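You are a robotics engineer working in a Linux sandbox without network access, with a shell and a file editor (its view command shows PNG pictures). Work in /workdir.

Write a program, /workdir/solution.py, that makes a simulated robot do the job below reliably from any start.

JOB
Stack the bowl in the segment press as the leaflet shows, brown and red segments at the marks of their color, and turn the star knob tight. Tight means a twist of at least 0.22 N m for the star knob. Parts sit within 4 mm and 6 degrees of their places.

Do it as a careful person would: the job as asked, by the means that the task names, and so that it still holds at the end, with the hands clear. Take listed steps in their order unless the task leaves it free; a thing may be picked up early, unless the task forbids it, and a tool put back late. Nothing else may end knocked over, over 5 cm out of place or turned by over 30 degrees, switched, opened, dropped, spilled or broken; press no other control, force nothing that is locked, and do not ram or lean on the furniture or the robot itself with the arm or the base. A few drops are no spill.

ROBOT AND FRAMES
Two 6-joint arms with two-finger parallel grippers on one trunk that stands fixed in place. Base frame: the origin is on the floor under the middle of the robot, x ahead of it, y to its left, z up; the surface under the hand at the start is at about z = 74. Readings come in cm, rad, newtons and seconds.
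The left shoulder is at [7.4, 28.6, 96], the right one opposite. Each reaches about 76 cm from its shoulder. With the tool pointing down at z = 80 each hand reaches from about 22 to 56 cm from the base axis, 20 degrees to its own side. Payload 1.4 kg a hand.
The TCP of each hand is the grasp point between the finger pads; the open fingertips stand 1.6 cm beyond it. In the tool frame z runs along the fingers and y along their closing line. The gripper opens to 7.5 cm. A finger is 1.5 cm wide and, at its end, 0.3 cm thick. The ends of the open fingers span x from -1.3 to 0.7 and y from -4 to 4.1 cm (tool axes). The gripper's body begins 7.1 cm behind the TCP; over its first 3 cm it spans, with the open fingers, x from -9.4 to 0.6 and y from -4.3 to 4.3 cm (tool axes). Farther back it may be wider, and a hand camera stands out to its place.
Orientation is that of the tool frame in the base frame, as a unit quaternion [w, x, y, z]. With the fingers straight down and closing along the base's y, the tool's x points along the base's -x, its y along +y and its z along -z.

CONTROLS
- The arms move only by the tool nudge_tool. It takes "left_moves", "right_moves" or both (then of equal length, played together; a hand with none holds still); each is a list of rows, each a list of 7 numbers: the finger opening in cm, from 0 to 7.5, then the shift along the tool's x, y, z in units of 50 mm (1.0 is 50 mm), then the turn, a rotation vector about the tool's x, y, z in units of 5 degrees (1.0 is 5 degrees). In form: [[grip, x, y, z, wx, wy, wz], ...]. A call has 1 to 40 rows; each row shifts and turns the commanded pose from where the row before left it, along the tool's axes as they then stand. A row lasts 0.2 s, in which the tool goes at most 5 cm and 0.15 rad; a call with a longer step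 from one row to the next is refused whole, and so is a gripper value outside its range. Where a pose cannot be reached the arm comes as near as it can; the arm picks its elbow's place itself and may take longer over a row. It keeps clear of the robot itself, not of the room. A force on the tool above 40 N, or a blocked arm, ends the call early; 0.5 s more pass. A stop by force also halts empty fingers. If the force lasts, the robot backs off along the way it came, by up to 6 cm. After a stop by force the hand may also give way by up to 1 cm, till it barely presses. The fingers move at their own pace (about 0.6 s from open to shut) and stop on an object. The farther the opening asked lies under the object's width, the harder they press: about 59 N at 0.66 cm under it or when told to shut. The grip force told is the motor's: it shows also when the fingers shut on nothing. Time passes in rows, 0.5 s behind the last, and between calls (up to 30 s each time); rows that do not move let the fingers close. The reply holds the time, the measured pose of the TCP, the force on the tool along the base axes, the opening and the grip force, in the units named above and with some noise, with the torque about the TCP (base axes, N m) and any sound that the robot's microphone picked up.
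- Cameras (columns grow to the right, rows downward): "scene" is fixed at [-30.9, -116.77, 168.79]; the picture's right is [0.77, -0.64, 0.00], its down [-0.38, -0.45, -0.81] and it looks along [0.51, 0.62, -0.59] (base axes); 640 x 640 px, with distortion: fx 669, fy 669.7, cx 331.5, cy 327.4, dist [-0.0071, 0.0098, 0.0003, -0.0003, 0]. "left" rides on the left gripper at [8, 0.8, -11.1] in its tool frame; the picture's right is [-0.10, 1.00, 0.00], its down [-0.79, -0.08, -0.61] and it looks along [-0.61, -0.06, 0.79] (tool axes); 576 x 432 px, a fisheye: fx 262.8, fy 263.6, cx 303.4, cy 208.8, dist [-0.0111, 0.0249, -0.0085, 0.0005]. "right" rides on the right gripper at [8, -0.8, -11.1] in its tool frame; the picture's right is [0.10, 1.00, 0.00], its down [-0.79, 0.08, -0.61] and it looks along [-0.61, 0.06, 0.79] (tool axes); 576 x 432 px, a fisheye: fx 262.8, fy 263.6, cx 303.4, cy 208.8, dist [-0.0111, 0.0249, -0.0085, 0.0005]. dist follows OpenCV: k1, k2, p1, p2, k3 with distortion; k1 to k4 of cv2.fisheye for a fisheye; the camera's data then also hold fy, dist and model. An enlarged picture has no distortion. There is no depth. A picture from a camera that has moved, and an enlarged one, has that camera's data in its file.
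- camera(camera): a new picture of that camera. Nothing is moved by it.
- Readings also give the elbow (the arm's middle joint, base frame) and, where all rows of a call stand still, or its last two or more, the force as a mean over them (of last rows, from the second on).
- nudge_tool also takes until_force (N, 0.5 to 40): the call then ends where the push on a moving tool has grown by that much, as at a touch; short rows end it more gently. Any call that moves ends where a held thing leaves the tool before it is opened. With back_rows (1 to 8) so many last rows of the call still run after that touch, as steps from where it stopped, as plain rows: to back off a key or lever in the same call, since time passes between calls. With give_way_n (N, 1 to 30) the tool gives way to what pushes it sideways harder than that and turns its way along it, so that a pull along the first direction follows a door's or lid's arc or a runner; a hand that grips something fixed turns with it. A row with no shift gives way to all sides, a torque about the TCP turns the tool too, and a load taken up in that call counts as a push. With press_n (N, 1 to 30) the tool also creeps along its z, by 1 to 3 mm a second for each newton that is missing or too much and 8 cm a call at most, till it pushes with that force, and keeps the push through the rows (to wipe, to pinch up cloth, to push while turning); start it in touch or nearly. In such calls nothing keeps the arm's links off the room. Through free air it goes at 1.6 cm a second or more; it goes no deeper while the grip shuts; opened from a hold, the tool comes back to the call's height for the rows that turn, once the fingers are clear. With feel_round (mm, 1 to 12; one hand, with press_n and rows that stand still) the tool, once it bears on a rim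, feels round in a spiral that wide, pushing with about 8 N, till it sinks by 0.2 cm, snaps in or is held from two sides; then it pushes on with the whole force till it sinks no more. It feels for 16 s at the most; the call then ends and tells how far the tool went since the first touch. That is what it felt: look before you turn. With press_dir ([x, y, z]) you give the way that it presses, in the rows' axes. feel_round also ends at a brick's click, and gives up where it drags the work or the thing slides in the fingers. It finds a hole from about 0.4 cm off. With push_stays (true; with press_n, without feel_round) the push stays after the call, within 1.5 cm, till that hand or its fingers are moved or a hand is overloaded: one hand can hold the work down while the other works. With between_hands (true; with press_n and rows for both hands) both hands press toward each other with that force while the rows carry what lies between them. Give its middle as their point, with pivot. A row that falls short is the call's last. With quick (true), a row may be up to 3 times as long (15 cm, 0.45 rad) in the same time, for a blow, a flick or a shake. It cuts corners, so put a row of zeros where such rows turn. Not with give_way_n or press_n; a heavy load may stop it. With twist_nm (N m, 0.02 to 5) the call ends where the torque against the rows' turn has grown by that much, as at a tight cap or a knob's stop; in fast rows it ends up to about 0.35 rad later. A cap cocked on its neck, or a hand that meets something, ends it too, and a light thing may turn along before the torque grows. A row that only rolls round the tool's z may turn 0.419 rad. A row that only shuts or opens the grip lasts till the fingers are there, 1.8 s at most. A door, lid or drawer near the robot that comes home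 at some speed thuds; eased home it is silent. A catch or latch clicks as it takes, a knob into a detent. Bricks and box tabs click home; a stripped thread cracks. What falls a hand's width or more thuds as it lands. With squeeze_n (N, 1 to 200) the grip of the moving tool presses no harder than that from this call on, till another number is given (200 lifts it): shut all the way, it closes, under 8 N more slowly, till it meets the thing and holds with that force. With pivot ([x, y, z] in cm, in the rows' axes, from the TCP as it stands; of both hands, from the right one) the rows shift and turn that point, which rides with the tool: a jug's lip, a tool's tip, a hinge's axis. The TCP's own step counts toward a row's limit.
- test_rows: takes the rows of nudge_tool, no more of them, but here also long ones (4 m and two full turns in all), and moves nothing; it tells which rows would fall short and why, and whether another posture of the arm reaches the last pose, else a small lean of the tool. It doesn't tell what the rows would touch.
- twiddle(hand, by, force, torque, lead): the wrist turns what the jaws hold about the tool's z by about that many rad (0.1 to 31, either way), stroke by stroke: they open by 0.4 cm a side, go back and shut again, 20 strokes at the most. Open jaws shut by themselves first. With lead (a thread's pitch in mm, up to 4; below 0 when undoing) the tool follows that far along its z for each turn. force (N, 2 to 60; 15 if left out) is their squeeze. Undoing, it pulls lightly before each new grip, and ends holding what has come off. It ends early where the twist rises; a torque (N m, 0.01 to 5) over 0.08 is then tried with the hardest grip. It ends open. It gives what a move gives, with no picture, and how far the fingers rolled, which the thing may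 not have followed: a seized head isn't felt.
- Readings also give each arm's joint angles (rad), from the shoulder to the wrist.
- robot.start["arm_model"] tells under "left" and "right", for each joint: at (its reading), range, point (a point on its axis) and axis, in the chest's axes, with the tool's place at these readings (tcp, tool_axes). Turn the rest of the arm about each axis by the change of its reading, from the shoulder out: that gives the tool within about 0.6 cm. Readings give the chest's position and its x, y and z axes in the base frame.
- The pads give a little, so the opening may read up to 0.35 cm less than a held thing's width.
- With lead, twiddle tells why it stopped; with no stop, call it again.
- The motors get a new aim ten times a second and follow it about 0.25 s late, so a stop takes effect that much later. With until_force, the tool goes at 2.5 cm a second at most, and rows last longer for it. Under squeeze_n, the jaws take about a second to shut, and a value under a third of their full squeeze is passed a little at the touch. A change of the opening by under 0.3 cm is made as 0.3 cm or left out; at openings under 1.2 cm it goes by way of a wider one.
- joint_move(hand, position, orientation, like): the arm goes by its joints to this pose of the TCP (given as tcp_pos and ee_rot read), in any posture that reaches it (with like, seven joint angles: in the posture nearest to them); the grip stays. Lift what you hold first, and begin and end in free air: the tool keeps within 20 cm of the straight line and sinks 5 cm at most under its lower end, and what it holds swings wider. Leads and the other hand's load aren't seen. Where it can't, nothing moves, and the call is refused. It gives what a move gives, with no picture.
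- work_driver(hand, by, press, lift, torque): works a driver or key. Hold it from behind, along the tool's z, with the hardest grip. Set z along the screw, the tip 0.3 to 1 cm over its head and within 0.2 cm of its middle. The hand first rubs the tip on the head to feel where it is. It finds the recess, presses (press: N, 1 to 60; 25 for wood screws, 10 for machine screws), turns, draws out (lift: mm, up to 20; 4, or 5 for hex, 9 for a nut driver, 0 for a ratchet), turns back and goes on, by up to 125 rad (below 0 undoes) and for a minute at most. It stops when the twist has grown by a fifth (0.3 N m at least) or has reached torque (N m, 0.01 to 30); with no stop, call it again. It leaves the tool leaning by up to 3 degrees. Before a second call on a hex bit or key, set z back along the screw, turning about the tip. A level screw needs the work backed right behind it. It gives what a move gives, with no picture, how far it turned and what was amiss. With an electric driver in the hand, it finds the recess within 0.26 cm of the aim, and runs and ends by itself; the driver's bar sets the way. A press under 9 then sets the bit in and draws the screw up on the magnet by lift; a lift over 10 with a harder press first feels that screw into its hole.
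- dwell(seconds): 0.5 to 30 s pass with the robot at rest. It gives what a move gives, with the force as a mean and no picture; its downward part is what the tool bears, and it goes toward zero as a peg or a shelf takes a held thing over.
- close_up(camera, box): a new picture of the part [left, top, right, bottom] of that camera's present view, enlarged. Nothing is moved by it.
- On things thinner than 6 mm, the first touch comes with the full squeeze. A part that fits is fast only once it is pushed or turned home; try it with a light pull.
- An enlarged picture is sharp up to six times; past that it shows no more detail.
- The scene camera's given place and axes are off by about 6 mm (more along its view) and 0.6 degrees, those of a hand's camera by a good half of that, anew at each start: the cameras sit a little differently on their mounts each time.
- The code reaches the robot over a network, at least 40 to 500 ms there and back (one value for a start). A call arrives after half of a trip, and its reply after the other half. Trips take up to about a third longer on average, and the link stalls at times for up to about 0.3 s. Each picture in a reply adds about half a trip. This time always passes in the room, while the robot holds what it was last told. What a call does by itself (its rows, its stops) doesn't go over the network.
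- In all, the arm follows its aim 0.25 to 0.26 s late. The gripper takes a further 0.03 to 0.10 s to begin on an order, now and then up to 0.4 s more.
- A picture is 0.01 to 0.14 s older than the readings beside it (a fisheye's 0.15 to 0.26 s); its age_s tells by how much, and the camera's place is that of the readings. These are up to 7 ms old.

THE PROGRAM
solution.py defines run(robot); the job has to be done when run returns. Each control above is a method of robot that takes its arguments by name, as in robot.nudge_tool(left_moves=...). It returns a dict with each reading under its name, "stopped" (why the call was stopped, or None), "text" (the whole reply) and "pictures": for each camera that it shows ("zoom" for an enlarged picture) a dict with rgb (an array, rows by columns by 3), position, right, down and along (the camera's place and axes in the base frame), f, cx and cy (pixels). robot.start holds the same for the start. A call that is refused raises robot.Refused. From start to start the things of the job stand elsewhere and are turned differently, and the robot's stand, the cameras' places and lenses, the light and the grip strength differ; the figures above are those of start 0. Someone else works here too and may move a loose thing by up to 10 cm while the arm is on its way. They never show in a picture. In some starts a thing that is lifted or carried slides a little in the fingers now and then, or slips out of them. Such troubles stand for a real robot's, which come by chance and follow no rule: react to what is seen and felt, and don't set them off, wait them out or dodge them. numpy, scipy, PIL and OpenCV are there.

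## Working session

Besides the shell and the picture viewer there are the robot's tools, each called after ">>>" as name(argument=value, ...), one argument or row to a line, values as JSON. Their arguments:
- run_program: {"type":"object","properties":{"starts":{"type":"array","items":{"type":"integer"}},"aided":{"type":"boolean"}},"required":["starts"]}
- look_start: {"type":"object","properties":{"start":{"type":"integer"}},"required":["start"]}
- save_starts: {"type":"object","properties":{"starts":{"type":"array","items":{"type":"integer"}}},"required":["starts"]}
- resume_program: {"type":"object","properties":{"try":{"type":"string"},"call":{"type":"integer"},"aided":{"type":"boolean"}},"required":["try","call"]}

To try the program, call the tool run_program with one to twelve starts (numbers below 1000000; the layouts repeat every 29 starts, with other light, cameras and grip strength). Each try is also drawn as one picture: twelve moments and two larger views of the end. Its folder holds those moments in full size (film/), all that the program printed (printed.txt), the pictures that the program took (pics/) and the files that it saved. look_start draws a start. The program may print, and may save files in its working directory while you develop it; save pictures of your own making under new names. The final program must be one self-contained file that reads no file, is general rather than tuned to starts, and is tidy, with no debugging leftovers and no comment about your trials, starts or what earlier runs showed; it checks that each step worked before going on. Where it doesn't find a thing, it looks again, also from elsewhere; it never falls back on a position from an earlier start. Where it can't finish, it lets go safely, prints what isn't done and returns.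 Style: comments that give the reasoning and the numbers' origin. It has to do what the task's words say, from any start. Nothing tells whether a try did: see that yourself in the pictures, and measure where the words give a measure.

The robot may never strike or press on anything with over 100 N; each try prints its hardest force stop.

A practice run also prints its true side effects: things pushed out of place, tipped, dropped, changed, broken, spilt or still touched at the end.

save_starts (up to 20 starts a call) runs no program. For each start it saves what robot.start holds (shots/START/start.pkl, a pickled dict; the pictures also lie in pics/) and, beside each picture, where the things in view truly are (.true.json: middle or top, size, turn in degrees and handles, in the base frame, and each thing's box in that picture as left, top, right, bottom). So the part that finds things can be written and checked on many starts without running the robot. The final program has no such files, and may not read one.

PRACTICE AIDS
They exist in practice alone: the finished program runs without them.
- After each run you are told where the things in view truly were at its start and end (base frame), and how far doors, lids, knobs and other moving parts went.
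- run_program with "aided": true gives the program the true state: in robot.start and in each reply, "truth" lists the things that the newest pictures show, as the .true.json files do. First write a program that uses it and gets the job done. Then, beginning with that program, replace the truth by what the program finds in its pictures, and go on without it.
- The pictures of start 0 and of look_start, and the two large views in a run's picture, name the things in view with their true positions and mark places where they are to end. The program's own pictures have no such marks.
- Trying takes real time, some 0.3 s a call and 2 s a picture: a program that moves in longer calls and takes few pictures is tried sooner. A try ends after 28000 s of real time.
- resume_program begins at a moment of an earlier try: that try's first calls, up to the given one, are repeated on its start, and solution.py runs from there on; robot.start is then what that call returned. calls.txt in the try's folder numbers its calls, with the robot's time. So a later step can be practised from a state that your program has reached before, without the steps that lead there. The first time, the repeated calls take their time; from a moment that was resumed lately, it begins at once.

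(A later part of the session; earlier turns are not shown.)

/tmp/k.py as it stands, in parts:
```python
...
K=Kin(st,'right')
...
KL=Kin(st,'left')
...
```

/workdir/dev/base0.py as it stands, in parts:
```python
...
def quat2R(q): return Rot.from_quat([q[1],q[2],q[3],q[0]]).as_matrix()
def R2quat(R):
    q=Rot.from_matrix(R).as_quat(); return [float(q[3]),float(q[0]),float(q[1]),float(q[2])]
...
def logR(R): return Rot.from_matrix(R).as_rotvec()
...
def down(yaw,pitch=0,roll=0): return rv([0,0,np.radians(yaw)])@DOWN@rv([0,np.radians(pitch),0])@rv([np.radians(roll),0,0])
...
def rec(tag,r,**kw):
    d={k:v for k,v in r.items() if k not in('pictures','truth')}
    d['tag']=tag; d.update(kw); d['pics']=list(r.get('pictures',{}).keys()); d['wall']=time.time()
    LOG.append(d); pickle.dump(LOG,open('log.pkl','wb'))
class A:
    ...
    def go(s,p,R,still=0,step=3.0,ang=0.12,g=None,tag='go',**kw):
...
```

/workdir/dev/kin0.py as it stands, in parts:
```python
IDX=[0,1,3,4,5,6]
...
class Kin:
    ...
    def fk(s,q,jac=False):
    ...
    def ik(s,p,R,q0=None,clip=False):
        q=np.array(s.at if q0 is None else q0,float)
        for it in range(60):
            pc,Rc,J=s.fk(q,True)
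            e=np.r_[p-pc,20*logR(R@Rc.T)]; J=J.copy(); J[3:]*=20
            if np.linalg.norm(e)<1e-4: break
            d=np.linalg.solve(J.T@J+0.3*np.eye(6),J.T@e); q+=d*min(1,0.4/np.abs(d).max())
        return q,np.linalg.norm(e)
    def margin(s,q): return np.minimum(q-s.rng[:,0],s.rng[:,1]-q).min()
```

```bash
cd /workdir
cat > dev/cam0.py <<'EOF'
def fish(pic,Pc):
    Pc=np.atleast_2d(Pc); r=np.hypot(Pc[:,0],Pc[:,1]); th=np.arctan2(r,Pc[:,2]); k=pic['dist']
    td=th*(1+k[0]*th**2+k[1]*th**4+k[2]*th**6+k[3]*th**8)
    return np.c_[pic['cx']+pic['f']*td*Pc[:,0]/r,pic['cy']+pic['fy']*td*Pc[:,1]/r]
def campose(robot,side,r):
    s=robot.start; c=s['pictures'][side]; R0=quat2R(s[side+'_ee_rot'])
    Rc=R0.T@np.array([c['right'],c['down'],c['along']]).T; pc=R0.T@(c['position']-s[side+'_tcp_pos'])
    R=quat2R(r[side+'_ee_rot']); return np.array(r[side+'_tcp_pos'])+R@pc,R@Rc
def shot(robot,side,r,c,rad,tag='shot',pad=12):
    p,R=campose(robot,side,r); d=np.array([[1,0,0],[-1,0,0],[0,1,0],[0,-1,0],[.7,.7,0],[-.7,.7,0],[.7,-.7,0],[-.7,-.7,0]])*rad
    uv=fish(robot.start['pictures'][side],(np.array(c)+d-p)@R)
    lo=np.maximum(uv.min(0)-pad,0); hi=np.minimum(uv.max(0)+pad,[576,432])
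    z=robot.close_up(camera=side,box=[float(lo[0]),float(lo[1]),float(hi[0]),float(hi[1])])
    rec(tag,r,side=side,shot=robot._n); print(tag,robot._n,lo.round(),hi.round(),z['text'][:10])
    return z
EOF
cat dev/base0.py dev/kin0.py dev/cam0.py - > solution.py <<'EOF'
def run(robot):
    R=A(robot,'right'); L=A(robot,'left'); K=Kin(robot.start,'right'); KL=Kin(robot.start,'left')
    r=L.go([28,35,98],down(0))
    C=np.array([38.7,-20,78])
    def ok(K,p,Rm):
        q,e=K.ik(np.array(p,float),Rm,[0,0.5,1.5,0.8,1.57,0]); return e<1e-2 and K.margin(q)>0.03
    r=R.go([30,-20,97],down(0))
    for p,a in [([30,-20,97],(0,0,0)),([36,-20,96],(0,0,0)),([36,-25,96],(40,0,0)),([38,-26,96],(80,0,0)),([40,-24,96],(120,0,0)),([36,-20,96],(20,0,0)),([36,-15,96],(-40,0,0)),([38,-14,96],(-85,0,0)),
                ([36,-20,96],(0,-15,0)),([33,-20,96],(0,15,0)),([36,-26,97],(0,0,-20)),([36,-14,97],(0,0,20)),([30,-20,97],(0,0,0)),([26,-20,90],(0,0,0)),([26,-20,84],(0,0,0)),([26,-20,96],(0,0,0)),([30,-34,96],(60,0,0)),([38.7,-32,95],(90,0,0)),([38.7,-32,85],(90,0,0)),([38.7,-32,95],(90,0,0))]:
        if not ok(K,p,down(*a)): print('skip',p,a); continue
        r=R.go(p,down(*a),still=3)
        shot(robot,'right',r,C,10,'press')
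    # parts
    for p,a,cs in [([32,-40,92],(0,0,0),[([37.3,-40,77],8)]),([40,-58,90],(-30,0,0),[([45.4,-59.5,77],7)]),([27,-58,86],(0,0,0),[([31.5,-51,76],2.5),([31.5,-58,77],3)]),([29,-55,82],(-30,0,0),[([31.5,-51,76],2.5),([31.5,-58,77],3)]),
                   ([30,-55,97],(-30,-20,0),[]),([52,-55,90],(-30,-30,0),[([60,-62,77],7)]),([50,-35,88],(0,-20,0),[([55,-33,77],5)]),([45,-35,97],(0,-20,0),[]),([60,-30,100],(0,-50,0),[])]:
        if not ok(K,p,down(*a)): print('skip',p,a); continue
        r=R.go(p,down(*a),still=3)
        for c,rad in cs: shot(robot,'right',r,c,rad,'part')
    r=R.go([62,-12,100],down(0,-50),still=3)
    robot.camera(camera='right')
    r=R.go([30,-30,98],down(0,-10),still=3)
    for p,a,cs in [([38,5,88],(0,0,0),[([43.9,1.8,77],3),([39.1,9.6,77],3),([53.4,2.5,79],6)]),([47,8,90],(-30,-15,0),[([53.4,2.5,79],6)]),([26,25.8,88],(0,0,0),[([26,25.8,75.5],3)])]:
        if not ok(KL,p,down(*a)): print('skip',p,a); continue
        r=L.go(p,down(*a),still=3)
        for c,rad in cs: shot(robot,'left',r,c,rad,'part')
EOF
```

```text
(no output)
```

>>> run_program(
  starts=[0],
)

```text
start 0: the program ran to its end; ended at 88 s after 66 calls; force stops 0; side effects: none; picture: runs/006_start0/film.png
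truly, at the start (base frame, cm): segment press middle [38.7, -20.0, 83.3], turned -90.0 degrees; maple segment middle [31.5, -5.0, 76.6], turned -95.0 degrees; walnut segment middle [31.5, 8.6, 76.6], turned -88.0 degrees; maple segment middle [31.5, 1.8, 76.6], turned -92.0 degrees; padauk segment middle [26.0, 25.8, 75.5], turned -153.0 degrees; maple segment middle [37.7, -5.0, 76.6], turned -89.0 degrees; walnut segment middle [39.1, 9.6, 76.6], turned 113.0 degrees; maple segment middle [37.7, 1.8, 76.6], turned -86.0 degrees; padauk segment middle [36.2, 19.8, 76.6], turned -17.0 degrees; maple segment middle [43.9, -5.0, 76.6], turned -94.0 degrees; walnut segment middle [43.9, 8.6, 76.6], turned -87.0 degrees; maple segment middle [43.9, 1.8, 76.6], turned -91.0 degrees; padauk segment middle [41.8, 17.2, 76.6], turned 99.0 degrees; centering spider middle [53.4, 2.5, 79.0], turned 40.0 degrees; large walnut ring middle [37.3, -40.0, 76.4], turned -90.0 degrees; middle maple ring middle [45.4, -59.5, 76.4], turned -35.0 degrees
truly, at the end (base frame, cm): segment press middle [38.7, -20.0, 83.3], turned -90.0 degrees; maple segment middle [31.5, -5.0, 76.6], turned -95.0 degrees; walnut segment middle [31.5, 8.6, 76.6], turned -88.0 degrees; maple segment middle [31.5, 1.8, 76.6], turned -92.0 degrees; padauk segment middle [26.0, 25.8, 75.5], turned -153.0 degrees; maple segment middle [37.7, -5.0, 76.6], turned -89.0 degrees; walnut segment middle [39.1, 9.6, 76.6], turned 113.0 degrees; maple segment middle [37.7, 1.8, 76.6], turned -86.0 degrees; padauk segment middle [36.2, 19.8, 76.6], turned -17.0 degrees; maple segment middle [43.9, -5.0, 76.6], turned -94.0 degrees; walnut segment middle [43.9, 8.6, 76.6], turned -87.0 degrees; maple segment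 middle [43.9, 1.8, 76.6], turned -91.0 degrees; padauk segment middle [41.8, 17.2, 76.6], turned 99.0 degrees; centering spider middle [53.4, 2.5, 79.0], turned 40.0 degrees; large walnut ring middle [37.3, -40.0, 76.4], turned -90.0 degrees; middle maple ring middle [45.4, -59.5, 76.4], turned -35.0 degrees
] 3.16 times
go right t 41.4 n 12 err [ 0.05  0.42 -0.65] [ 0.5  0.7 -0.3] F [1.7, 1.7, -1.8] None [] wall 1.6
press 33 [206. 148.] [364. 274.] 3.43 times
go right t 43.7 n 8 err [-0.55 -0.07 -0.08] [ 0.5 -0.2 -1.3] F [-6.8, -1.2, -3.9] None [] wall 1.3
press 35 [206. 113.] [378. 262.] 3.07 times
go right t 45.8 n 7 err [0.1  0.   0.62] [ 0.6 -0.7 -1.1] F [0.9, -1.3, 3.3] None [] wall 1.1
press 37 [191. 152.] [399. 312.] 2.48 times
go right t 47.9 n 7 err [-0.24  0.   -1.19] [ 0.4  1.4 -1.1] F [0.0, -0.1, -3.2] None [] wall 1.1
press 39 [202. 116.] [378. 267.] 3.00 times
go right t 52.0 n 17 err [ 0.08  0.11 -0.25] [0.6 1.1 1.4] F [7.9, -1.1, 0.7] None [] wall 2.3
part 41 [211.  79.] [376. 231.] 3.08 times
go right t 54.7 n 10 err [ 0.27 -0.05  0.59] [-0.7 -0.8  1.2] F [-10.2, 8.7, -3.0] None [] wall 1.5
part 43 [235.  93.] [384. 223.] 3.51 times
go right t 57.0 n 8 err [ 0.    0.36 -0.65] [ 1.3  1.5 -0.6] F [7.0, -5.6, -0.6] None [] wall 1.2
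part 45 [328. 152.] [402. 221.] 7.19 times
part 46 [246. 145.] [337. 227.] 6.08 times
go right t 59.4 n 8 err [-0.06 -0.43  1.04] [-0.7 -0.5  0.3] F [-1.1, -0.3, 2.1] None [] wall 1.3
part 48 [327. 112.] [410. 189.] 6.01 times
part 49 [238. 145.] [334. 228.] 5.80 times
go right t 62.0 n 9 err [ 0.03  0.06 -1.08] [0.3 1.5 0.4] F [2.6, -0.5, -3.5] None [] wall 1.4
go right t 64.8 n 11 err [-0.58  0.18  0.4 ] [0.5 0.5 0.8] F [-9.8, 5.0, -1.8] None [] wall 1.8
part 52 [210.  78.] [352. 175.] 3.57 times
go right t 67.5 n 10 err [ 0.49 -0.45 -1.07] [-0.5  0.7 -1. ] F [10.2, -1.2, -0.5] None [] wall 1.5
part 54 [263.  82.] [395. 188.] 3.88 times
go right t 69.6 n 7 err [ 0.24  0.03 -1.18] [-0.6  1.1 -0.6] F [3.1, 1.0, -1.5] None [] wall 1.2
go right t 72.0 n 9 err [-1.12 -0.44 -0.1 ] [-0.2  1.3  0.7] F [-9.4, -0.8, -3.1] None [] wall 1.4
go right t 74.6 n 10 err [-0.07 -0.06  0.71] [ 0.3 -0.8  1. ] F [-12.8, -5.5, -4.8] None [] wall 1.5
go right t 78.5 n 16 err [0.95 0.01 0.06] [-0.8 -0.6 -0.5] F [6.5, 0.9, 2.7] None [] wall 2.2
go left t 82.0 n 15 err [-0.01  0.18  0.35] [-1.3 -0.5 -0.7] F [-9.0, 6.6, -1.8] None [] wall 2.2
part 61 [239. 146.] [321. 219.] 6.80 times
part 62 [311.  90.] [399. 174.] 5.72 times
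part 63 [237. 210.] [360. 301.] 4.40 times
go left t 84.6 n 8 err [-1.04  0.32  0.63] [0.8 0.9 0.6] F [-10.9, 5.0, -2.6] None [] wall 1.5
part 65 [229. 119.] [360. 222.] 4.14 times
go left t 87.9 n 13 err [ 0.32 -0.06 -0.11] [ 0.5  0.2 -1.1] F [5.6, -3.1, 0.5] None [] wall 1.9
part 67 [259.  78.] [347. 161.] 5.93 times
```

```bash
cd /workdir && cat runs/006_start0/printed.txt | cut -c1-150; cat > dev/mont.py <<'EOF'
import sys
from PIL import Image, ImageDraw
def mont(paths,out,cols=3,size=576):
    rows=(len(paths)+cols-1)//cols
    W=Image.new('RGB',(cols*size,rows*size))
    for j,p in enumerate(paths):
        im=Image.open(p).convert('RGB') if isinstance(p,str) else Image.fromarray(p)
        s=size/max(im.size); im=im.resize((int(im.size[0]*s),int(im.size[1]*s)),Image.LANCZOS)
        if isinstance(p,str): ImageDraw.Draw(im).text((3,3),p.split('/')[-1],fill=(0,255,255))
        W.paste(im,((j%cols)*size,(j//cols)*size))
    W.save(out)
if __name__=='__main__':
    import glob
    run,cols,size=sys.argv[1],int(sys.argv[2]),int(sys.argv[3])
    d=glob.glob(f'/workdir/runs/{run}*')[0]
    mont([glob.glob(f'{d}/pics/{int(i):03d}_*.png')[0] for i in sys.argv[4:]],'/tmp/a.png',cols,size)
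EOF
```

```text
go left t 2.6 n 10 err [-0.61 -0.32 -0.11] [-0.2  1.1  1.5] F [-1.7, -1.7, -0.3] None [] wall 1.6
go right t 3.8 n 3 err [-0.53  0.22 -0.11] [-0.2  2.6 -1. ] F [6.6, 2.4, 2.5] None [] wall 0.7
go right t 5.2 n 4 err [-0.17  0.3  -0.15] [ 0.1  1.7 -0.5] F [6.6, 3.2, 3.8] None [] wall 0.8
press 5 [207.  88.] [379. 245.] 2.97 times
go right t 7.0 n 6 err [-0.6   0.23  0.1 ] [ 0.5  0.3 -0.5] F [-8.1, -2.0, -3.5] None [] wall 1.1
press 7 [202.  37.] [390. 214.] 2.48 times
go right t 9.5 n 9 err [-0.24  0.38 -0.41] [ 0.   1.6 -0.4] F [7.2, 1.8, 0.7] None [] wall 1.4
press 9 [217.  58.] [400. 230.] 2.65 times
go right t 12.0 n 9 err [-0.16  0.01 -0.43] [ 0.1  1.7 -1.1] F [8.0, 1.2, 2.2] None [] wall 1.4
press 11 [206.  62.] [389. 231.] 2.67 times
go right t 14.5 n 9 err [-0.07 -0.08 -0.51] [-0.   1.6 -1.1] F [7.6, 1.2, 1.4] None [] wall 1.4
press 13 [199.  44.] [383. 216.] 2.56 times
go right t 18.8 n 18 err [-0.02  0.32  0.09] [ 0.9 -0.8  1.3] F [-4.6, -0.6, -1.7] None [] wall 2.5
press 15 [197.  30.] [383. 201.] 2.47 times
go right t 21.9 n 12 err [0.61 0.05 0.21] [ 0.9 -0.8  0.4] F [4.1, 0.1, 1.8] None [] wall 1.8
press 17 [184.  49.] [365. 219.] 2.61 times
go right t 24.6 n 10 err [ 0.08  0.06 -0.49] [0.3 1.3 0.8] F [8.7, 2.2, 3.0] None [] wall 1.5
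press 19 [209.  64.] [390. 232.] 2.72 times
go right t 28.6 n 16 err [-0.13  0.25 -0.36] [-0.4  1.4 -0.4] F [7.2, 3.1, 2.8] None [] wall 2.2
press 21 [203.   0.] [402. 174.] 2.12 times
skip [33, -20, 96] (0, 15, 0)
go right t 30.6 n 7 err [-0.21 -0.09 -0.07] [-0.8 -0.4 -0.5] F [-7.5, 1.2, -3.3] None [] wall 1.2
press 23 [202.  30.] [378. 202.] 2.63 times
skip [36, -14, 97] (0, 0, 20)
go right t 32.5 n 6 err [ 0.43  0.24 -0.12] [0.9 0.3 0.8] F [6.3, 1.2, 1.2] None [] wall 1.1
press 25 [204.  79.] [377. 237.] 2.91 times
go right t 34.5 n 6 err [-0.02 -0.05  0.  ] [0.3 1.5 0.5] F [5.9, 0.3, -0.3] None [] wall 1.0
press 27 [196. 141.] [384. 295.] 2.82 times
go right t 36.2 n 5 err [0.14 0.06 0.52] [ 1.1 -0.2  0.3] F [1.6, -0.9, 3.1] None [] wall 0.8
press 29 [182. 165.] [392. 322.] 2.40 times
go right t 38.3 n 7 err [-0.08 -0.05 -0.63] [0.6 1.1 0.3] F [0.6, -0.6, -3.2] None [] wall 1.2
press 31 [207. 122.] [375. 267.] 3.16 times
go right t 41.4 n 12 err [ 0.05  0.42 -0.65] [ 0.5  0.7 -0.3] F [1.7, 1.7, -1.8] None [] wall 1.6
press 33 [206. 148.] [364. 274.] 3.43 times
go right t 43.7 n 8 err [-0.55 -0.07 -0.08] [ 0.5 -0.2 -1.3] F [-6.8, -1.2, -3.9] None [] wall 1.3
press 35 [206. 113.] [378. 262.] 3.07 times
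go right t 45.8 n 7 err [0.1  0.   0.62] [ 0.6 -0.7 -1.1] F [0.9, -1.3, 3.3] None [] wall 1.1
press 37 [191. 152.] [399. 312.] 2.48 times
go right t 47.9 n 7 err [-0.24  0.   -1.19] [ 0.4  1.4 -1.1] F [0.0, -0.1, -3.2] None [] wall 1.1
press 39 [202. 116.] [378. 267.] 3.00 times
go right t 52.0 n 17 err [ 0.08  0.11 -0.25] [0.6 1.1 1.4] F [7.9, -1.1, 0.7] None [] wall 2.3
part 41 [211.  79.] [376. 231.] 3.08 times
go right t 54.7 n 10 err [ 0.27 -0.05  0.59] [-0.7 -0.8  1.2] F [-10.2, 8.7, -3.0] None [] wall 1.5
part 43 [235.  93.] [384. 223.] 3.51 times
go right t 57.0 n 8 err [ 0.    0.36 -0.65] [ 1.3  1.5 -0.6] F [7.0, -5.6, -0.6] None [] wall 1.2
part 45 [328. 152.] [402. 221.] 7.19 times
part 46 [246. 145.] [337. 227.] 6.08 times
go right t 59.4 n 8 err [-0.06 -0.43  1.04] [-0.7 -0.5  0.3] F [-1.1, -0.3, 2.1] None [] wall 1.3
part 48 [327. 112.] [410. 189.] 6.01 times
part 49 [238. 145.] [334. 228.] 5.80 times
go right t 62.0 n 9 err [ 0.03  0.06 -1.08] [0.3 1.5 0.4] F [2.6, -0.5, -3.5] None [] wall 1.4
go right t 64.8 n 11 err [-0.58  0.18  0.4 ] [0.5 0.5 0.8] F [-9.8, 5.0, -1.8] None [] wall 1.8
part 52 [210.  78.] [352. 175.] 3.57 times
go right t 67.5 n 10 err [ 0.49 -0.45 -1.07] [-0.5  0.7 -1. ] F [10.2, -1.2, -0.5] None [] wall 1.5
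part 54 [263.  82.] [395. 188.] 3.88 times
go right t 69.6 n 7 err [ 0.24  0.03 -1.18] [-0.6  1.1 -0.6] F [3.1, 1.0, -1.5] None [] wall 1.2
go right t 72.0 n 9 err [-1.12 -0.44 -0.1 ] [-0.2  1.3  0.7] F [-9.4, -0.8, -3.1] None [] wall 1.4
go right t 74.6 n 10 err [-0.07 -0.06  0.71] [ 0.3 -0.8  1. ] F [-12.8, -5.5, -4.8] None [] wall 1.5
go right t 78.5 n 16 err [0.95 0.01 0.06] [-0.8 -0.6 -0.5] F [6.5, 0.9, 2.7] None [] wall 2.2
go left t 82.0 n 15 err [-0.01  0.18  0.35] [-1.3 -0.5 -0.7] F [-9.0, 6.6, -1.8] None [] wall 2.2
part 61 [239. 146.] [321. 219.] 6.80 times
part 62 [311.  90.] [399. 174.] 5.72 times
part 63 [237. 210.] [360. 301.] 4.40 times
go left t 84.6 n 8 err [-1.04  0.32  0.63] [0.8 0.9 0.6] F [-10.9, 5.0, -2.6] None [] wall 1.5
part 65 [229. 119.] [360. 222.] 4.14 times
go left t 87.9 n 13 err [ 0.32 -0.06 -0.11] [ 0.5  0.2 -1.1] F [5.6, -3.1, 0.5] None [] wall 1.9
part 67 [259.  78.] [347. 161.] 5.93 times
```

```bash
cd /workdir && ls runs/006_start0/pics | head -12; python3 dev/mont.py 006 3 576 5 19 29 45 46 49 54 61 65
```

```text
000_left.json
000_left.png
000_right.json
000_right.png
000_scene.json
000_scene.png
005_zoom.json
005_zoom.png
007_zoom.json
007_zoom.png
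009_zoom.json
009_zoom.pngTraceback (most recent call last):
  File "/workdir/dev/mont.py", line 16, in <module>
    mont([glob.glob(f'{d}/pics/{int(i):03d}_*.png')[0] for i in sys.argv[4:]],'/tmp/a.png',cols,size)
          ~~~~~~~~~~~~~~~~~~~~~~~~~~~~~~~~~~~~~~~~~^^^
IndexError: list index out of range
```

View /tmp/a.png

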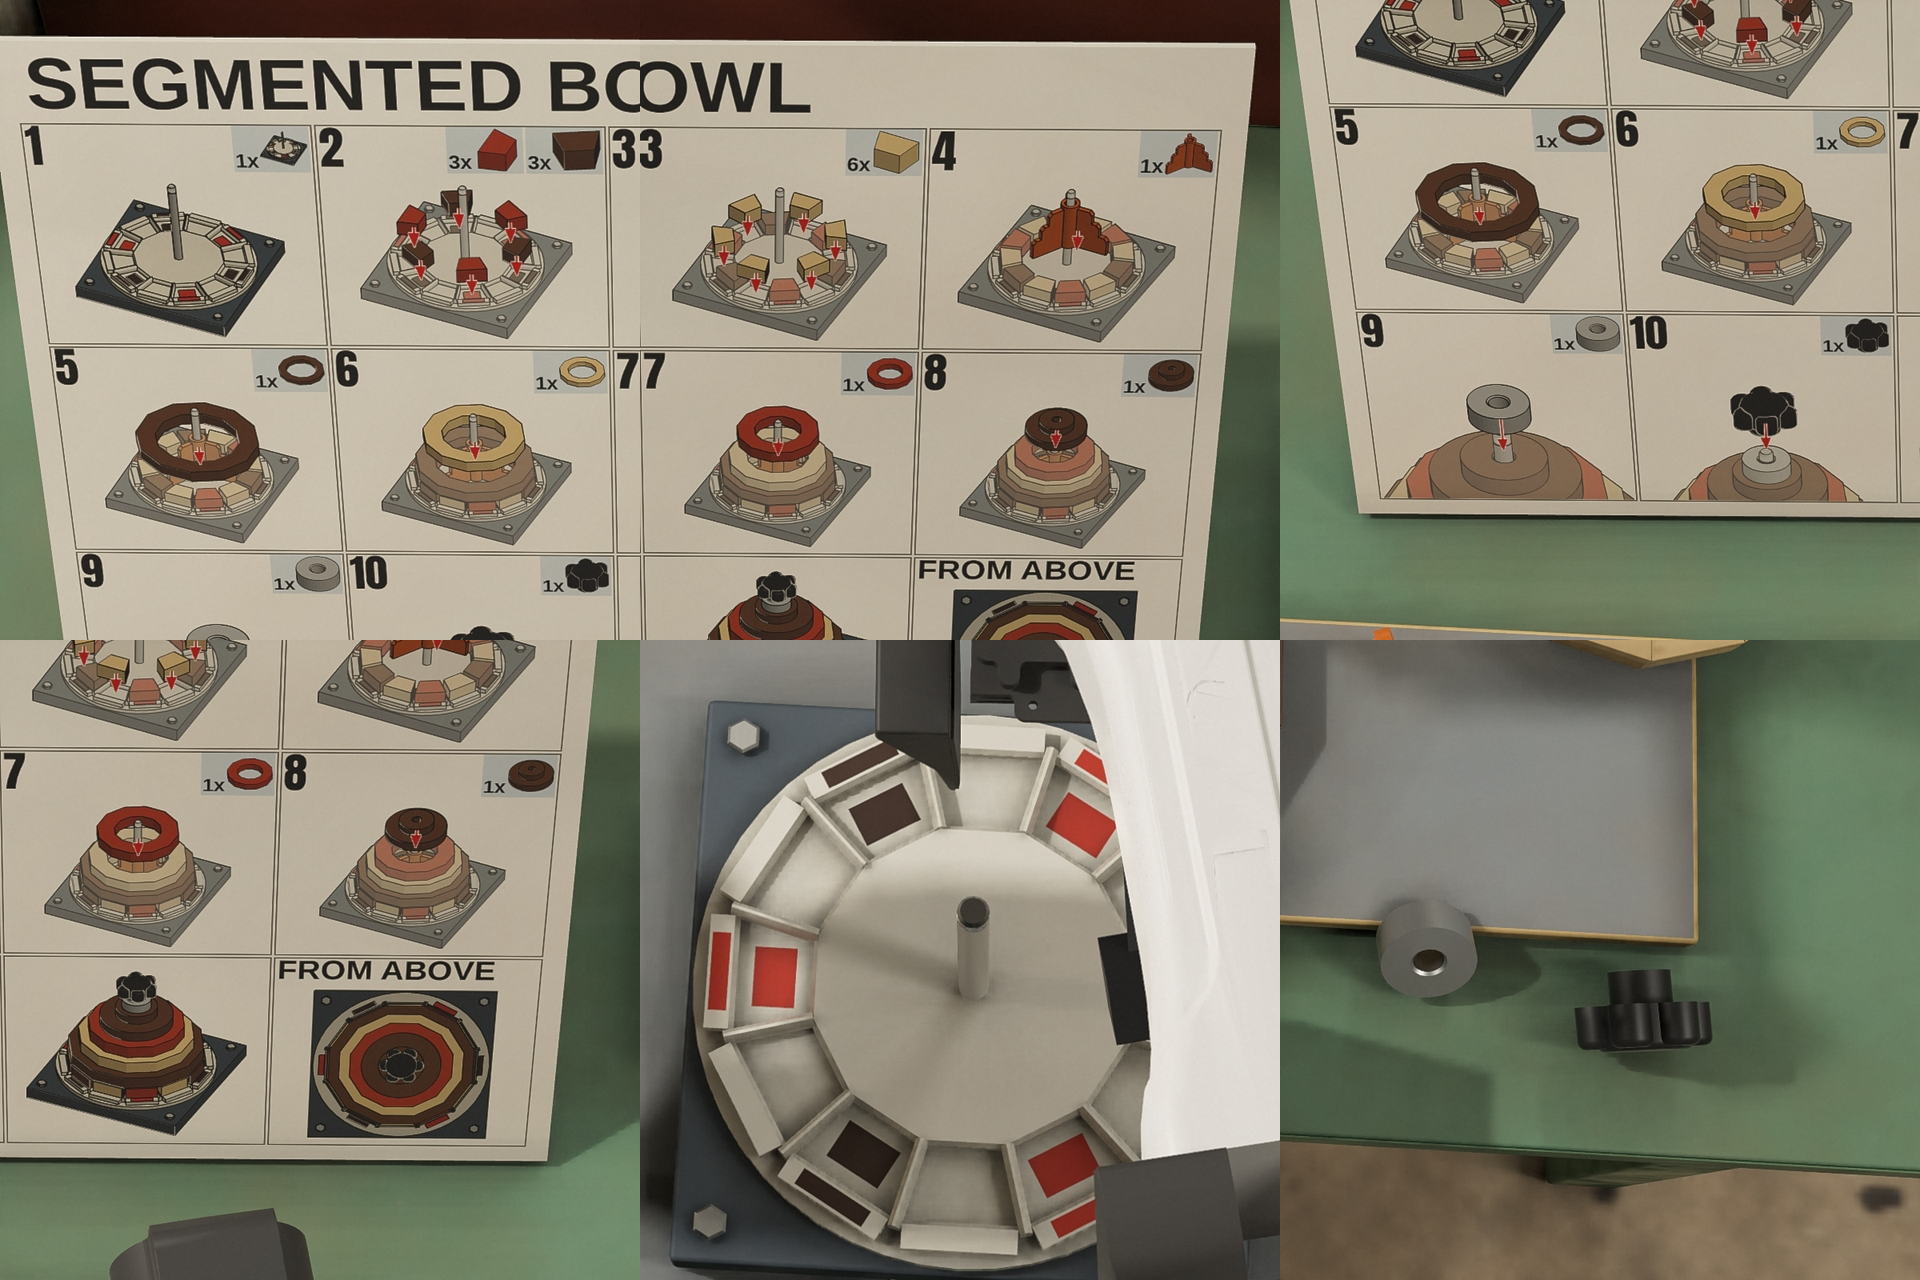

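```bash
cd /workdir && ls runs/006_start0/pics | grep png | tr '\n' ' '; python3 dev/mont.py 006 3 576 5 19 29 45 46 49 54 60 64
```

```text
000_left.png 000_right.png 000_scene.png 005_zoom.png 007_zoom.png 009_zoom.png 012_zoom.png 014_zoom.png 017_zoom.png 019_zoom.png 022_zoom.png 024_zoom.png 027_zoom.png 029_zoom.png 031_zoom.png 034_zoom.png 036_zoom.png 039_zoom.png 041_zoom.png 043_zoom.png 046_zoom.png 048_zoom.png 051_zoom.png 053_zoom.png 054_zoom.png 056_zoom.png 057_zoom.png 061_zoom.png 064_zoom.png 069_right.png 073_zoom.png 074_zoom.png 075_zoom.png 077_zoom.png 080_zoom.png Traceback (most recent call last):
  File "/workdir/dev/mont.py", line 16, in <module>
    mont([glob.glob(f'{d}/pics/{int(i):03d}_*.png')[0] for i in sys.argv[4:]],'/tmp/a.png',cols,size)
          ~~~~~~~~~~~~~~~~~~~~~~~~~~~~~~~~~~~~~~~~~^^^
IndexError: list index out of range
```

```bash
cd /workdir && python3 dev/mont.py 006 3 576 5 22 34 53 54 57 64 73 77
```

```text
(no output)
```

View /tmp/a.png

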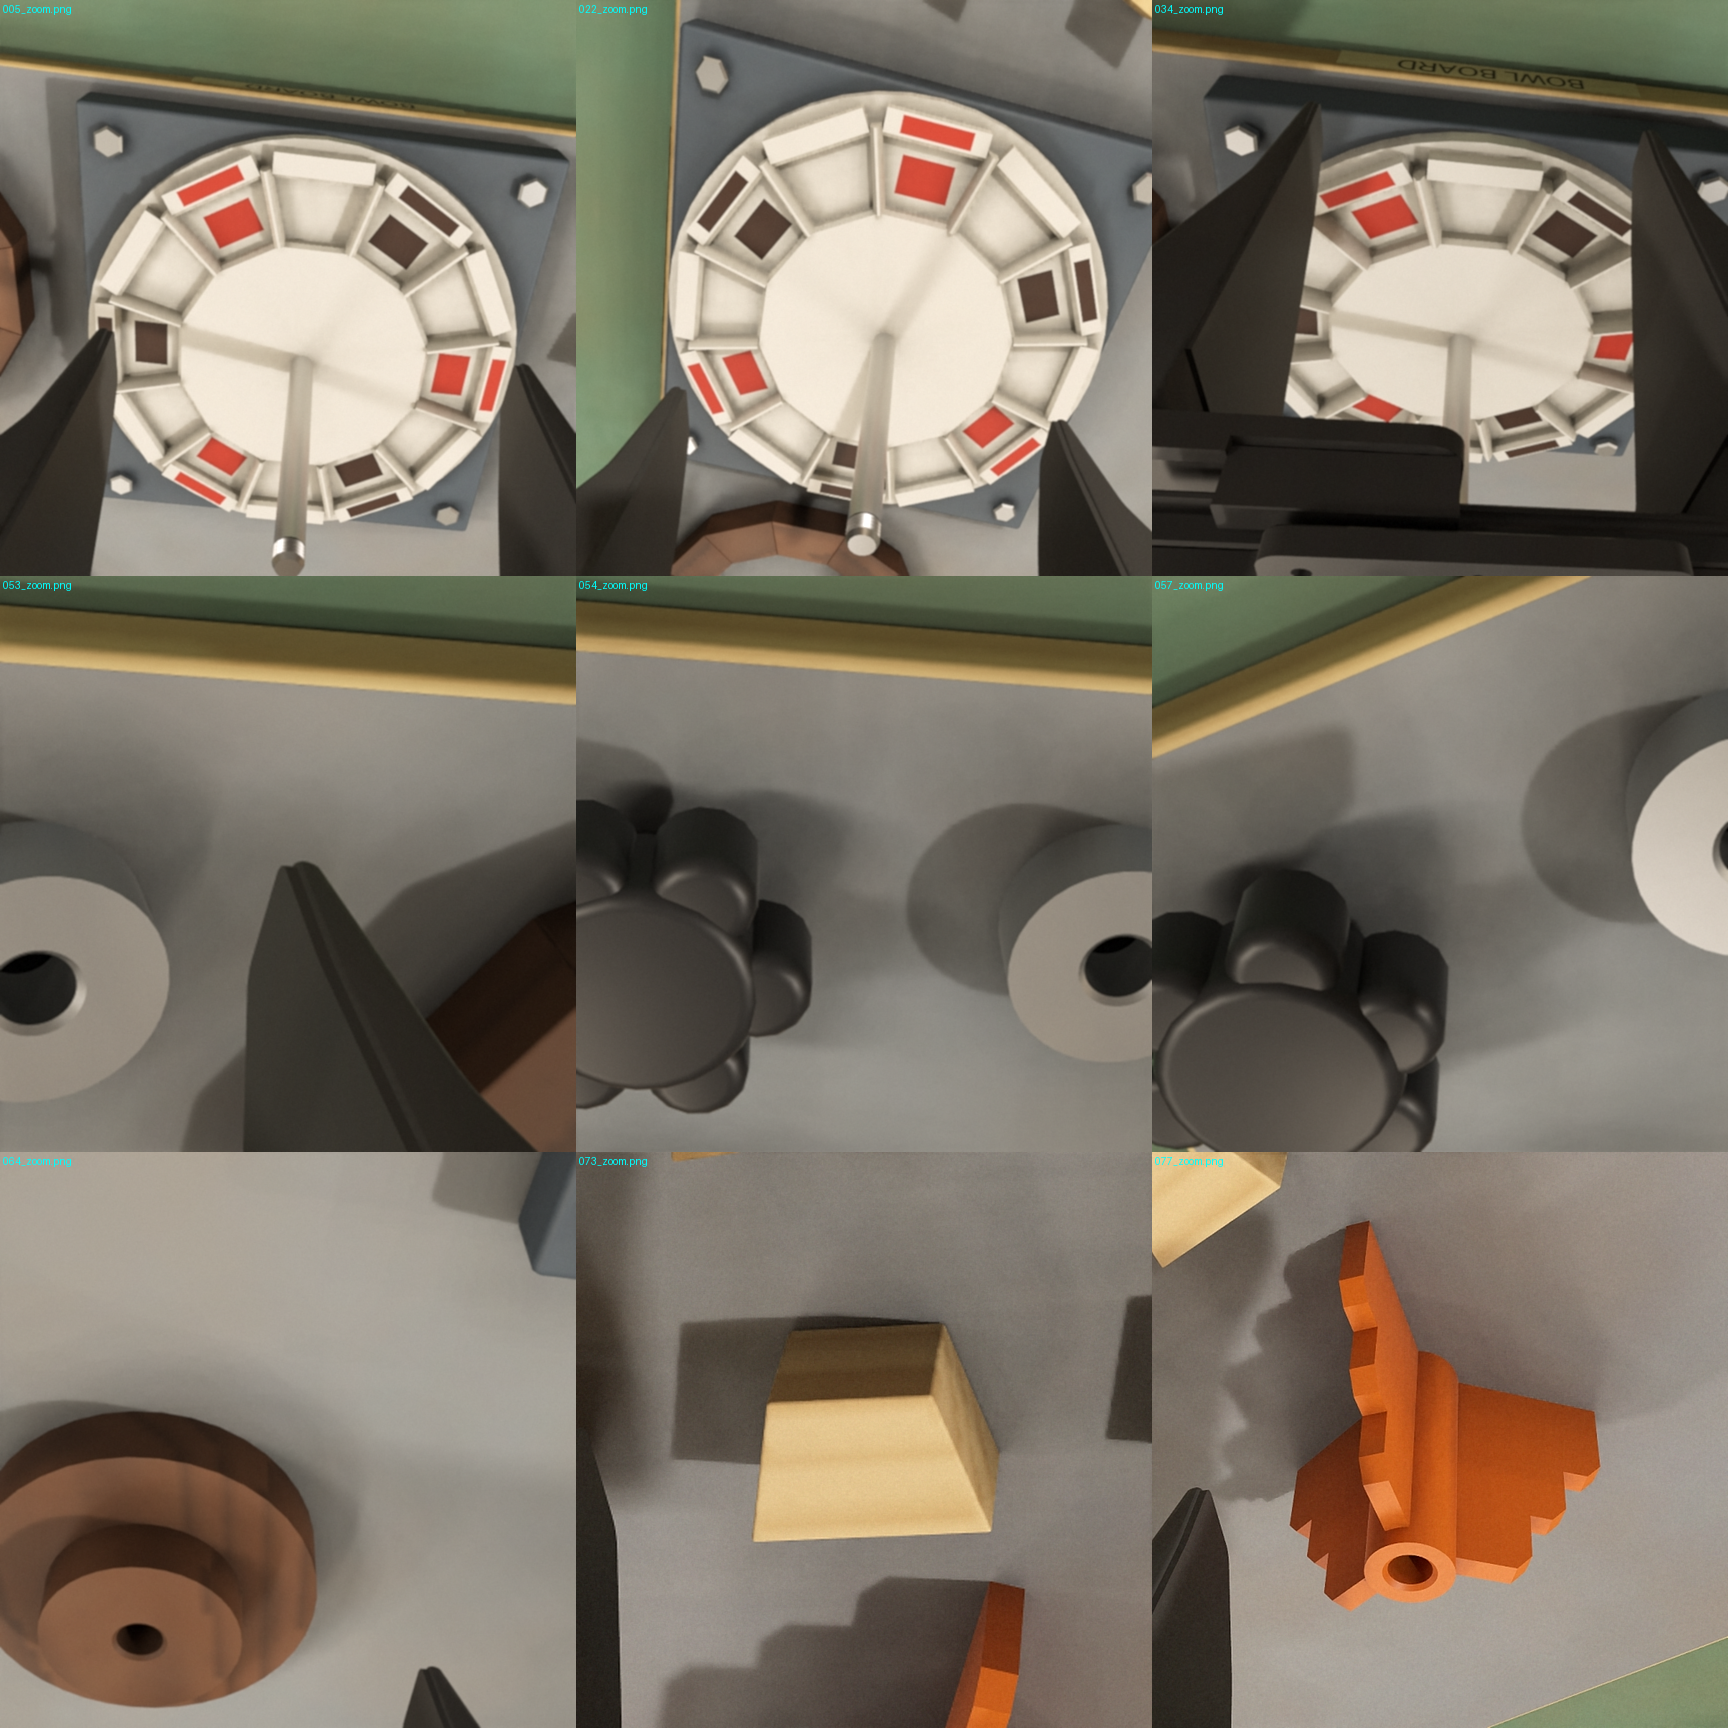

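```bash
cd /workdir && cat dev/base0.py dev/kin0.py > /tmp/k.py; cat >> /tmp/k.py <<'EOF'
np.set_printoptions(suppress=True,linewidth=200)
st=pickle.load(open('/workdir/shots/0/start.pkl','rb'))
K={s:Kin(st,s) for s in('left','right')}
log=pickle.load(open('/workdir/runs/006_start0/log.pkl','rb'))
prev={s:K[s].at for s in K}
for d in log:
    if d['tag']!='go': continue
    s=d['side']; q=np.array(d[s+'_joint angles'])[IDX]
    qc,e=K[s].ik(d['cp'],d['cR'],q)
    p,R,J=K[s].fk(q,True); J=J.copy(); J[:3]/=100
    tau=J.T@np.r_[d.get(s+'_mean force',d[s+'_force']),d[s+'_torque']]
    print(s[0],'move',((qc-prev[s])*1000).round().astype(int),'err',((q-qc)*1000).round().astype(int),'tau',tau.round(2)); prev[s]=qc
print(log[5]['text'])
EOF
python3 /tmp/k.py
```

```text
l move [-948 -279  318  -17   18 -935] err [ 2 -4 13 14  0 28] tau [ 0.2   0.15  0.68  0.59 -0.22  0.15]
r move [-144  -73  290 -208   18 -132] err [  3  24 -14  35 -12  21] tau [-0.2  -0.43 -2.18 -1.44 -0.17  0.2 ]
r move [0 0 0 0 0 0] err [  3  24 -14  20 -12  12] tau [ 0.13 -0.36 -2.16 -1.51 -0.35  0.24]
r move [ -56  222 -233   11    0  -56] err [  5 -18  20  -1 -11  12] tau [ 0.38  0.95  2.62  1.72 -0.23  0.04]
r move [ -52  -61   80  -19    0 -751] err [ 6 21 -8 13 -9 13] tau [ 0.4  -0.54 -2.41 -1.73 -0.21 -0.03]
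r move [  19  -18   23   -5    0 -679] err [ -5  25 -13  16  -9  14] tau [ 0.13 -0.62 -2.58 -1.86  0.09 -0.27]
r move [  50  -20   26   -5    0 -648] err [ -7  27 -16  16  -9  15] tau [-0.12 -0.51 -2.27 -1.69  0.2  -0.23]
r move [  26  107 -139   32    0 1771] err [  7 -12  10 -13 -11 -16] tau [ 0.37  0.3   1.28  0.89 -0.19 -0.03]
r move [  24  -20   26   -7    0 1072] err [-10   8 -17  -7 -11 -15] tau [-0.56 -0.65 -1.45 -0.95  0.1   0.01]
r move [ -5 -44  57 -14   0 780] err [ -5  24 -11   5 -12 -18] tau [-0.47 -0.63 -2.67 -2.03 -0.07  0.28]
r move [  -22  -178   199  -270    82 -1516] err [  7  24 -15  19   2  14] tau [ 0.42 -0.68 -2.49 -1.7  -0.26  0.24]
r move [-371  185 -208  289 -431 -364] err [  2 -18  21 -15  14  12] tau [0.76 0.77 2.51 1.53 0.02 0.08]
r move [ 388 -173  168  -13  349  391] err [ -6  21 -16  -3 -18 -18] tau [-0.16 -0.49 -2.15 -1.53 -0.09 -0.01]
r move [  50  -89  379 -290    0   50] err [-10  20 -16  18 -16 -19] tau [-0.48 -0.38 -2.   -1.39  0.21 -0.03]
r move [   0  111  146 -257    0    0] err [ -9 -15  -9  14 -16 -17] tau [-0.22 -0.5  -0.47  0.12  0.08 -0.15]
r move [   0 -161 -341  501    0    0] err [-10  12  15 -14 -16 -17] tau [-0.22  0.59  0.54 -0.28  0.19 -0.17]
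r move [ -396    -7     7     0     0 -1443] err [ 10  16  10 -15  -7  16] tau [ 0.38  0.39 -0.04 -0.53 -0.47  0.08]
r move [  80  253 -237  -16    0 -443] err [ -6 -20  27 -11  -9  17] tau [-0.71  0.97  2.65  1.68 -0.03  0.41]
r move [   0  113  272 -384    0    0] err [ -6 -16  -9  11  -9  15] tau [-0.27 -0.98 -0.93 -0.13  0.17  0.03]
r move [   0 -113 -272  384    0    0] err [ -6  24  18 -15  -9  13] tau [-0.17  0.9   0.69 -0.12 -0.19  0.09]
r move [-391  -10  133 -123    0 1180] err [  6  22 -15  16  -4 -19] tau [ 0.39 -0.49 -2.5  -1.76 -0.12 -0.13]
r move [ -356   729 -1056   327     0   167] err [  6 -10  -8  -1   2 -16] tau [-0.03  1.89  3.27  2.87 -0.01  0.01]
r move [-160 -450  923 -473    0 -684] err [  7  31 -16  17   3  15] tau [ 0.45 -0.65 -2.59 -1.89 -0.14 -0.11]
r move [  41   79   51 -130    0  565] err [ -6 -24 -11  18   3 -12] tau [-0.34 -0.79 -0.19  0.4   0.22 -0.11]
r move [ -26 -432  -35  131 -100   -9] err [  9  21  14 -15  16  -3] tau [ 0.44  1.04  0.72 -0.18 -0.08  0.01]
r move [ 323  571 -490 -270  114  303] err [ -6 -16   7  21 -14 -17] tau [-0.16  1.51  3.36  2.61 -0.   -0.13]
r move [ 378 -154  288   43  -54 -135] err [ -5  39 -21 -10  14   9] tau [-0.09 -0.54 -2.76 -2.34  0.09  0.06]
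r move [ -15 -242  -13  255   -5  -15] err [  7  28   7 -19  15  10] tau [ 0.38  0.55 -0.47 -0.86 -0.16  0.15]
r move [ 133  129  -88 -567   45  125] err [-12 -26  27  21 -16 -17] tau [-0.33  1.27  3.35  2.48  0.03 -0.11]
r move [ 372  256 -407  186  282  246] err [ -4 -22  17 -16 -15 -16] tau [-0.81  1.97  3.94  3.13  0.27 -0.3 ]
r move [-372 -811  911  563 -282 -246] err [  9  28 -28 -10  16  16] tau [ 0.24 -0.56 -2.07 -1.45 -0.12  0.16]
l move [ 789  725 -582 -143    0  789] err [ -7 -28  28 -22 -14 -21] tau [ 0.2   1.45  3.25  2.34  0.03 -0.32]
l move [-109    7 -104 -164   -8 -632] err [  6 -28  18  30  10  16] tau [ 0.31  1.71  3.67  2.97 -0.11  0.1 ]
l move [-322 -727 1090 -101    8  200] err [  8  21 -15   2   5 -11] tau [ 0.31 -0.5  -2.02 -1.32 -0.2   0.02]
t: 7.0
left_tcp_pos: [27.42, 34.84, 97.9]
left_ee_rot: [-0.01, -0.002, 1.0, -0.002]
left_force: [-0.9, -1.8, -1.1]
left_mean force: [-1.28, -1.74, -0.43]
left_torque: [0.01, 0.12, 0.09]
left_opening: 7.5
left_gripper_force: 0.1
left_joint angles: [-0.187, -0.017, 0.0, 1.85, 1.328, 1.571, -0.183]
left_elbow: [7.5, 30.3, 122.39]
right_tcp_pos: [35.4, -19.77, 96.1]
right_ee_rot: [-0.003, 0.004, 1.0, 0.004]
right_force: [-8.1, -2.0, -3.5]
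right_mean force: [-7.7, -1.08, -3.25]
right_torque: [0.08, 0.04, -0.09]
right_opening: 7.5
right_gripper_force: 0.0
right_joint angles: [0.288, 0.314, 0.0, 1.536, 1.293, 1.56, 0.295]
right_elbow: [15.79, -27.1, 121.11]
right joints allow a turn about the tool's z of: [1.745, -2.443]
chest position: [0.01, 0.0, 96.01]
chest axes: [[1.0, 0.0, 0.0], [0.0, 1.0, 0.0], [0.0, 0.0, 1.0]]
```

```bash
cd /workdir
cat dev/base0.py dev/kin0.py dev/cam0.py - > solution.py <<'EOF'
def jrows(a,K,qs):
    out=[]
    for q in qs:
        p,R=K.fk(q); out.append([a.g]+list(map(float,a.R.T@(p-a.p)/5))+list(map(float,np.degrees(logR(a.R.T@R))/5))); a.p=p; a.R=R
    return out
def jgo(a,K,qs,tag,**kw):
    r=a.robot.nudge_tool(**{a.side+'_moves':jrows(a,K,qs)},**kw)
    q=np.array(r[a.side+'_joint angles'])[IDX]
    qf,_=K.ik(np.array(r[a.side+'_tcp_pos']),quat2R(r[a.side+'_ee_rot']),q)
    rec(tag,r,side=a.side,qc=np.array(qs[-1]),q=q,qf=qf)
    return r,q
def sshot(robot,c,rad):
    s=robot.start['pictures']['scene']; d=np.array(c)-s['position']; z=d@s['along']
    u=s['cx']+s['f']*(d@s['right'])/z; v=s['cy']+s['f']*(d@s['down'])/z; h=rad*s['f']/z
    return robot.close_up(camera='scene',box=[float(u-h),float(v-h),float(u+h),float(v+h)])
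def run(robot):
    np.set_printoptions(suppress=True,linewidth=200)
    R=A(robot,'right'); L=A(robot,'left'); K=Kin(robot.start,'right'); KL=Kin(robot.start,'left')
    r=L.go([28,38,98],down(0))
    C=np.array([38.7,-20,78])
    r=R.go([27,-20,95],down(0)); r=R.go([27,-20,90],down(0),still=2)
    q0,_=K.ik(R.p,R.R,K.at); 
    for off in list(range(0,50,6))+list(range(48,-50,-6))+list(range(-48,13,6)):
        qc=q0+off*1e-3
        r,q=jgo(R,K,[qc],'ramp'); print('ramp',off,((q-q0)*1000).round(),r['right_force'])
        if off%12==0: shot(robot,'right',r,C,10,'press')
    r=robot.dwell(seconds=3); print('dwell',((np.array(r['right_joint angles'])[IDX]-q0)*1000).round())
    d=np.array([7,22,15,16,15,16])*1e-3
    for trial in range(3):
        qt=q0+np.random.uniform(-.03,.03,6)
        amps=np.linspace(1.6,0,10)
        r,q=jgo(R,K,[qt+d*a*(-1)**i for i,a in enumerate(amps)],'dither'); print('dither',((q-qt)*1000).round())
    for trial in range(3):
        qt=q0+np.random.uniform(-.03,.03,6)
        amps=np.repeat([2,-1.5,1.2,-1.0,0.8,-0.5,0],2)
        r,q=jgo(R,K,[qt+d*a for i,a in enumerate(amps)],'dither'); print('dither2',((q-qt)*1000).round())
    for trial in range(14):
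        dq=np.random.uniform(-1,1,6)*(0.02 if trial<7 else 0.006)
        qt=q+dq
        r,q=jgo(R,K,[qt+d*np.sign(dq)]*2,'inv'); print('inv',(dq*1000).round(),'err',((q-qt)*1000).round())
    # gripper from outside
    r=R.go([30,-20,96],down(0)); 
    r=R.go([30,-42,92],down(0),still=1); sshot(robot,R.p+[2,0,7],13)
    r=R.go([30,-42,92],down(45),still=1); sshot(robot,R.p+[2,0,7],13)
    r=R.go([33,-42,92],down(-40),still=1); sshot(robot,R.p+[2,0,7],13)
    r=R.go([36,-42,96],down(-40,-35),still=1); sshot(robot,R.p+[-2,2,6],13)
    r=R.go([36,-42,96],down(-40,-35),still=4,g=2.4); sshot(robot,R.p+[-2,2,6],13)
    r=R.go([30,-42,96],down(45,0,-30),still=1); sshot(robot,R.p+[0,2,6],13)
    for g in (7.5,5,3.5,2.4,1.3,0):
        r=R.go([30,-45,94],down(0),still=4,g=g); print(r['right_opening']); robot.close_up(camera='right',box=[170,140,440,330])
    r=robot.joint_move(hand='right',position=[32,-42,92],orientation=R2quat(down(10))); print(r['text'])
    R.p=np.array([32,-42,92.]); R.R=down(10)
    r=R.go(R.p,R.R,still=1); r=R.go(R.p+[0,0,3],R.R,still=1);  r=R.go(R.p+[0,0,-3],R.R,still=1)
EOF
```

```text
(no output)
```

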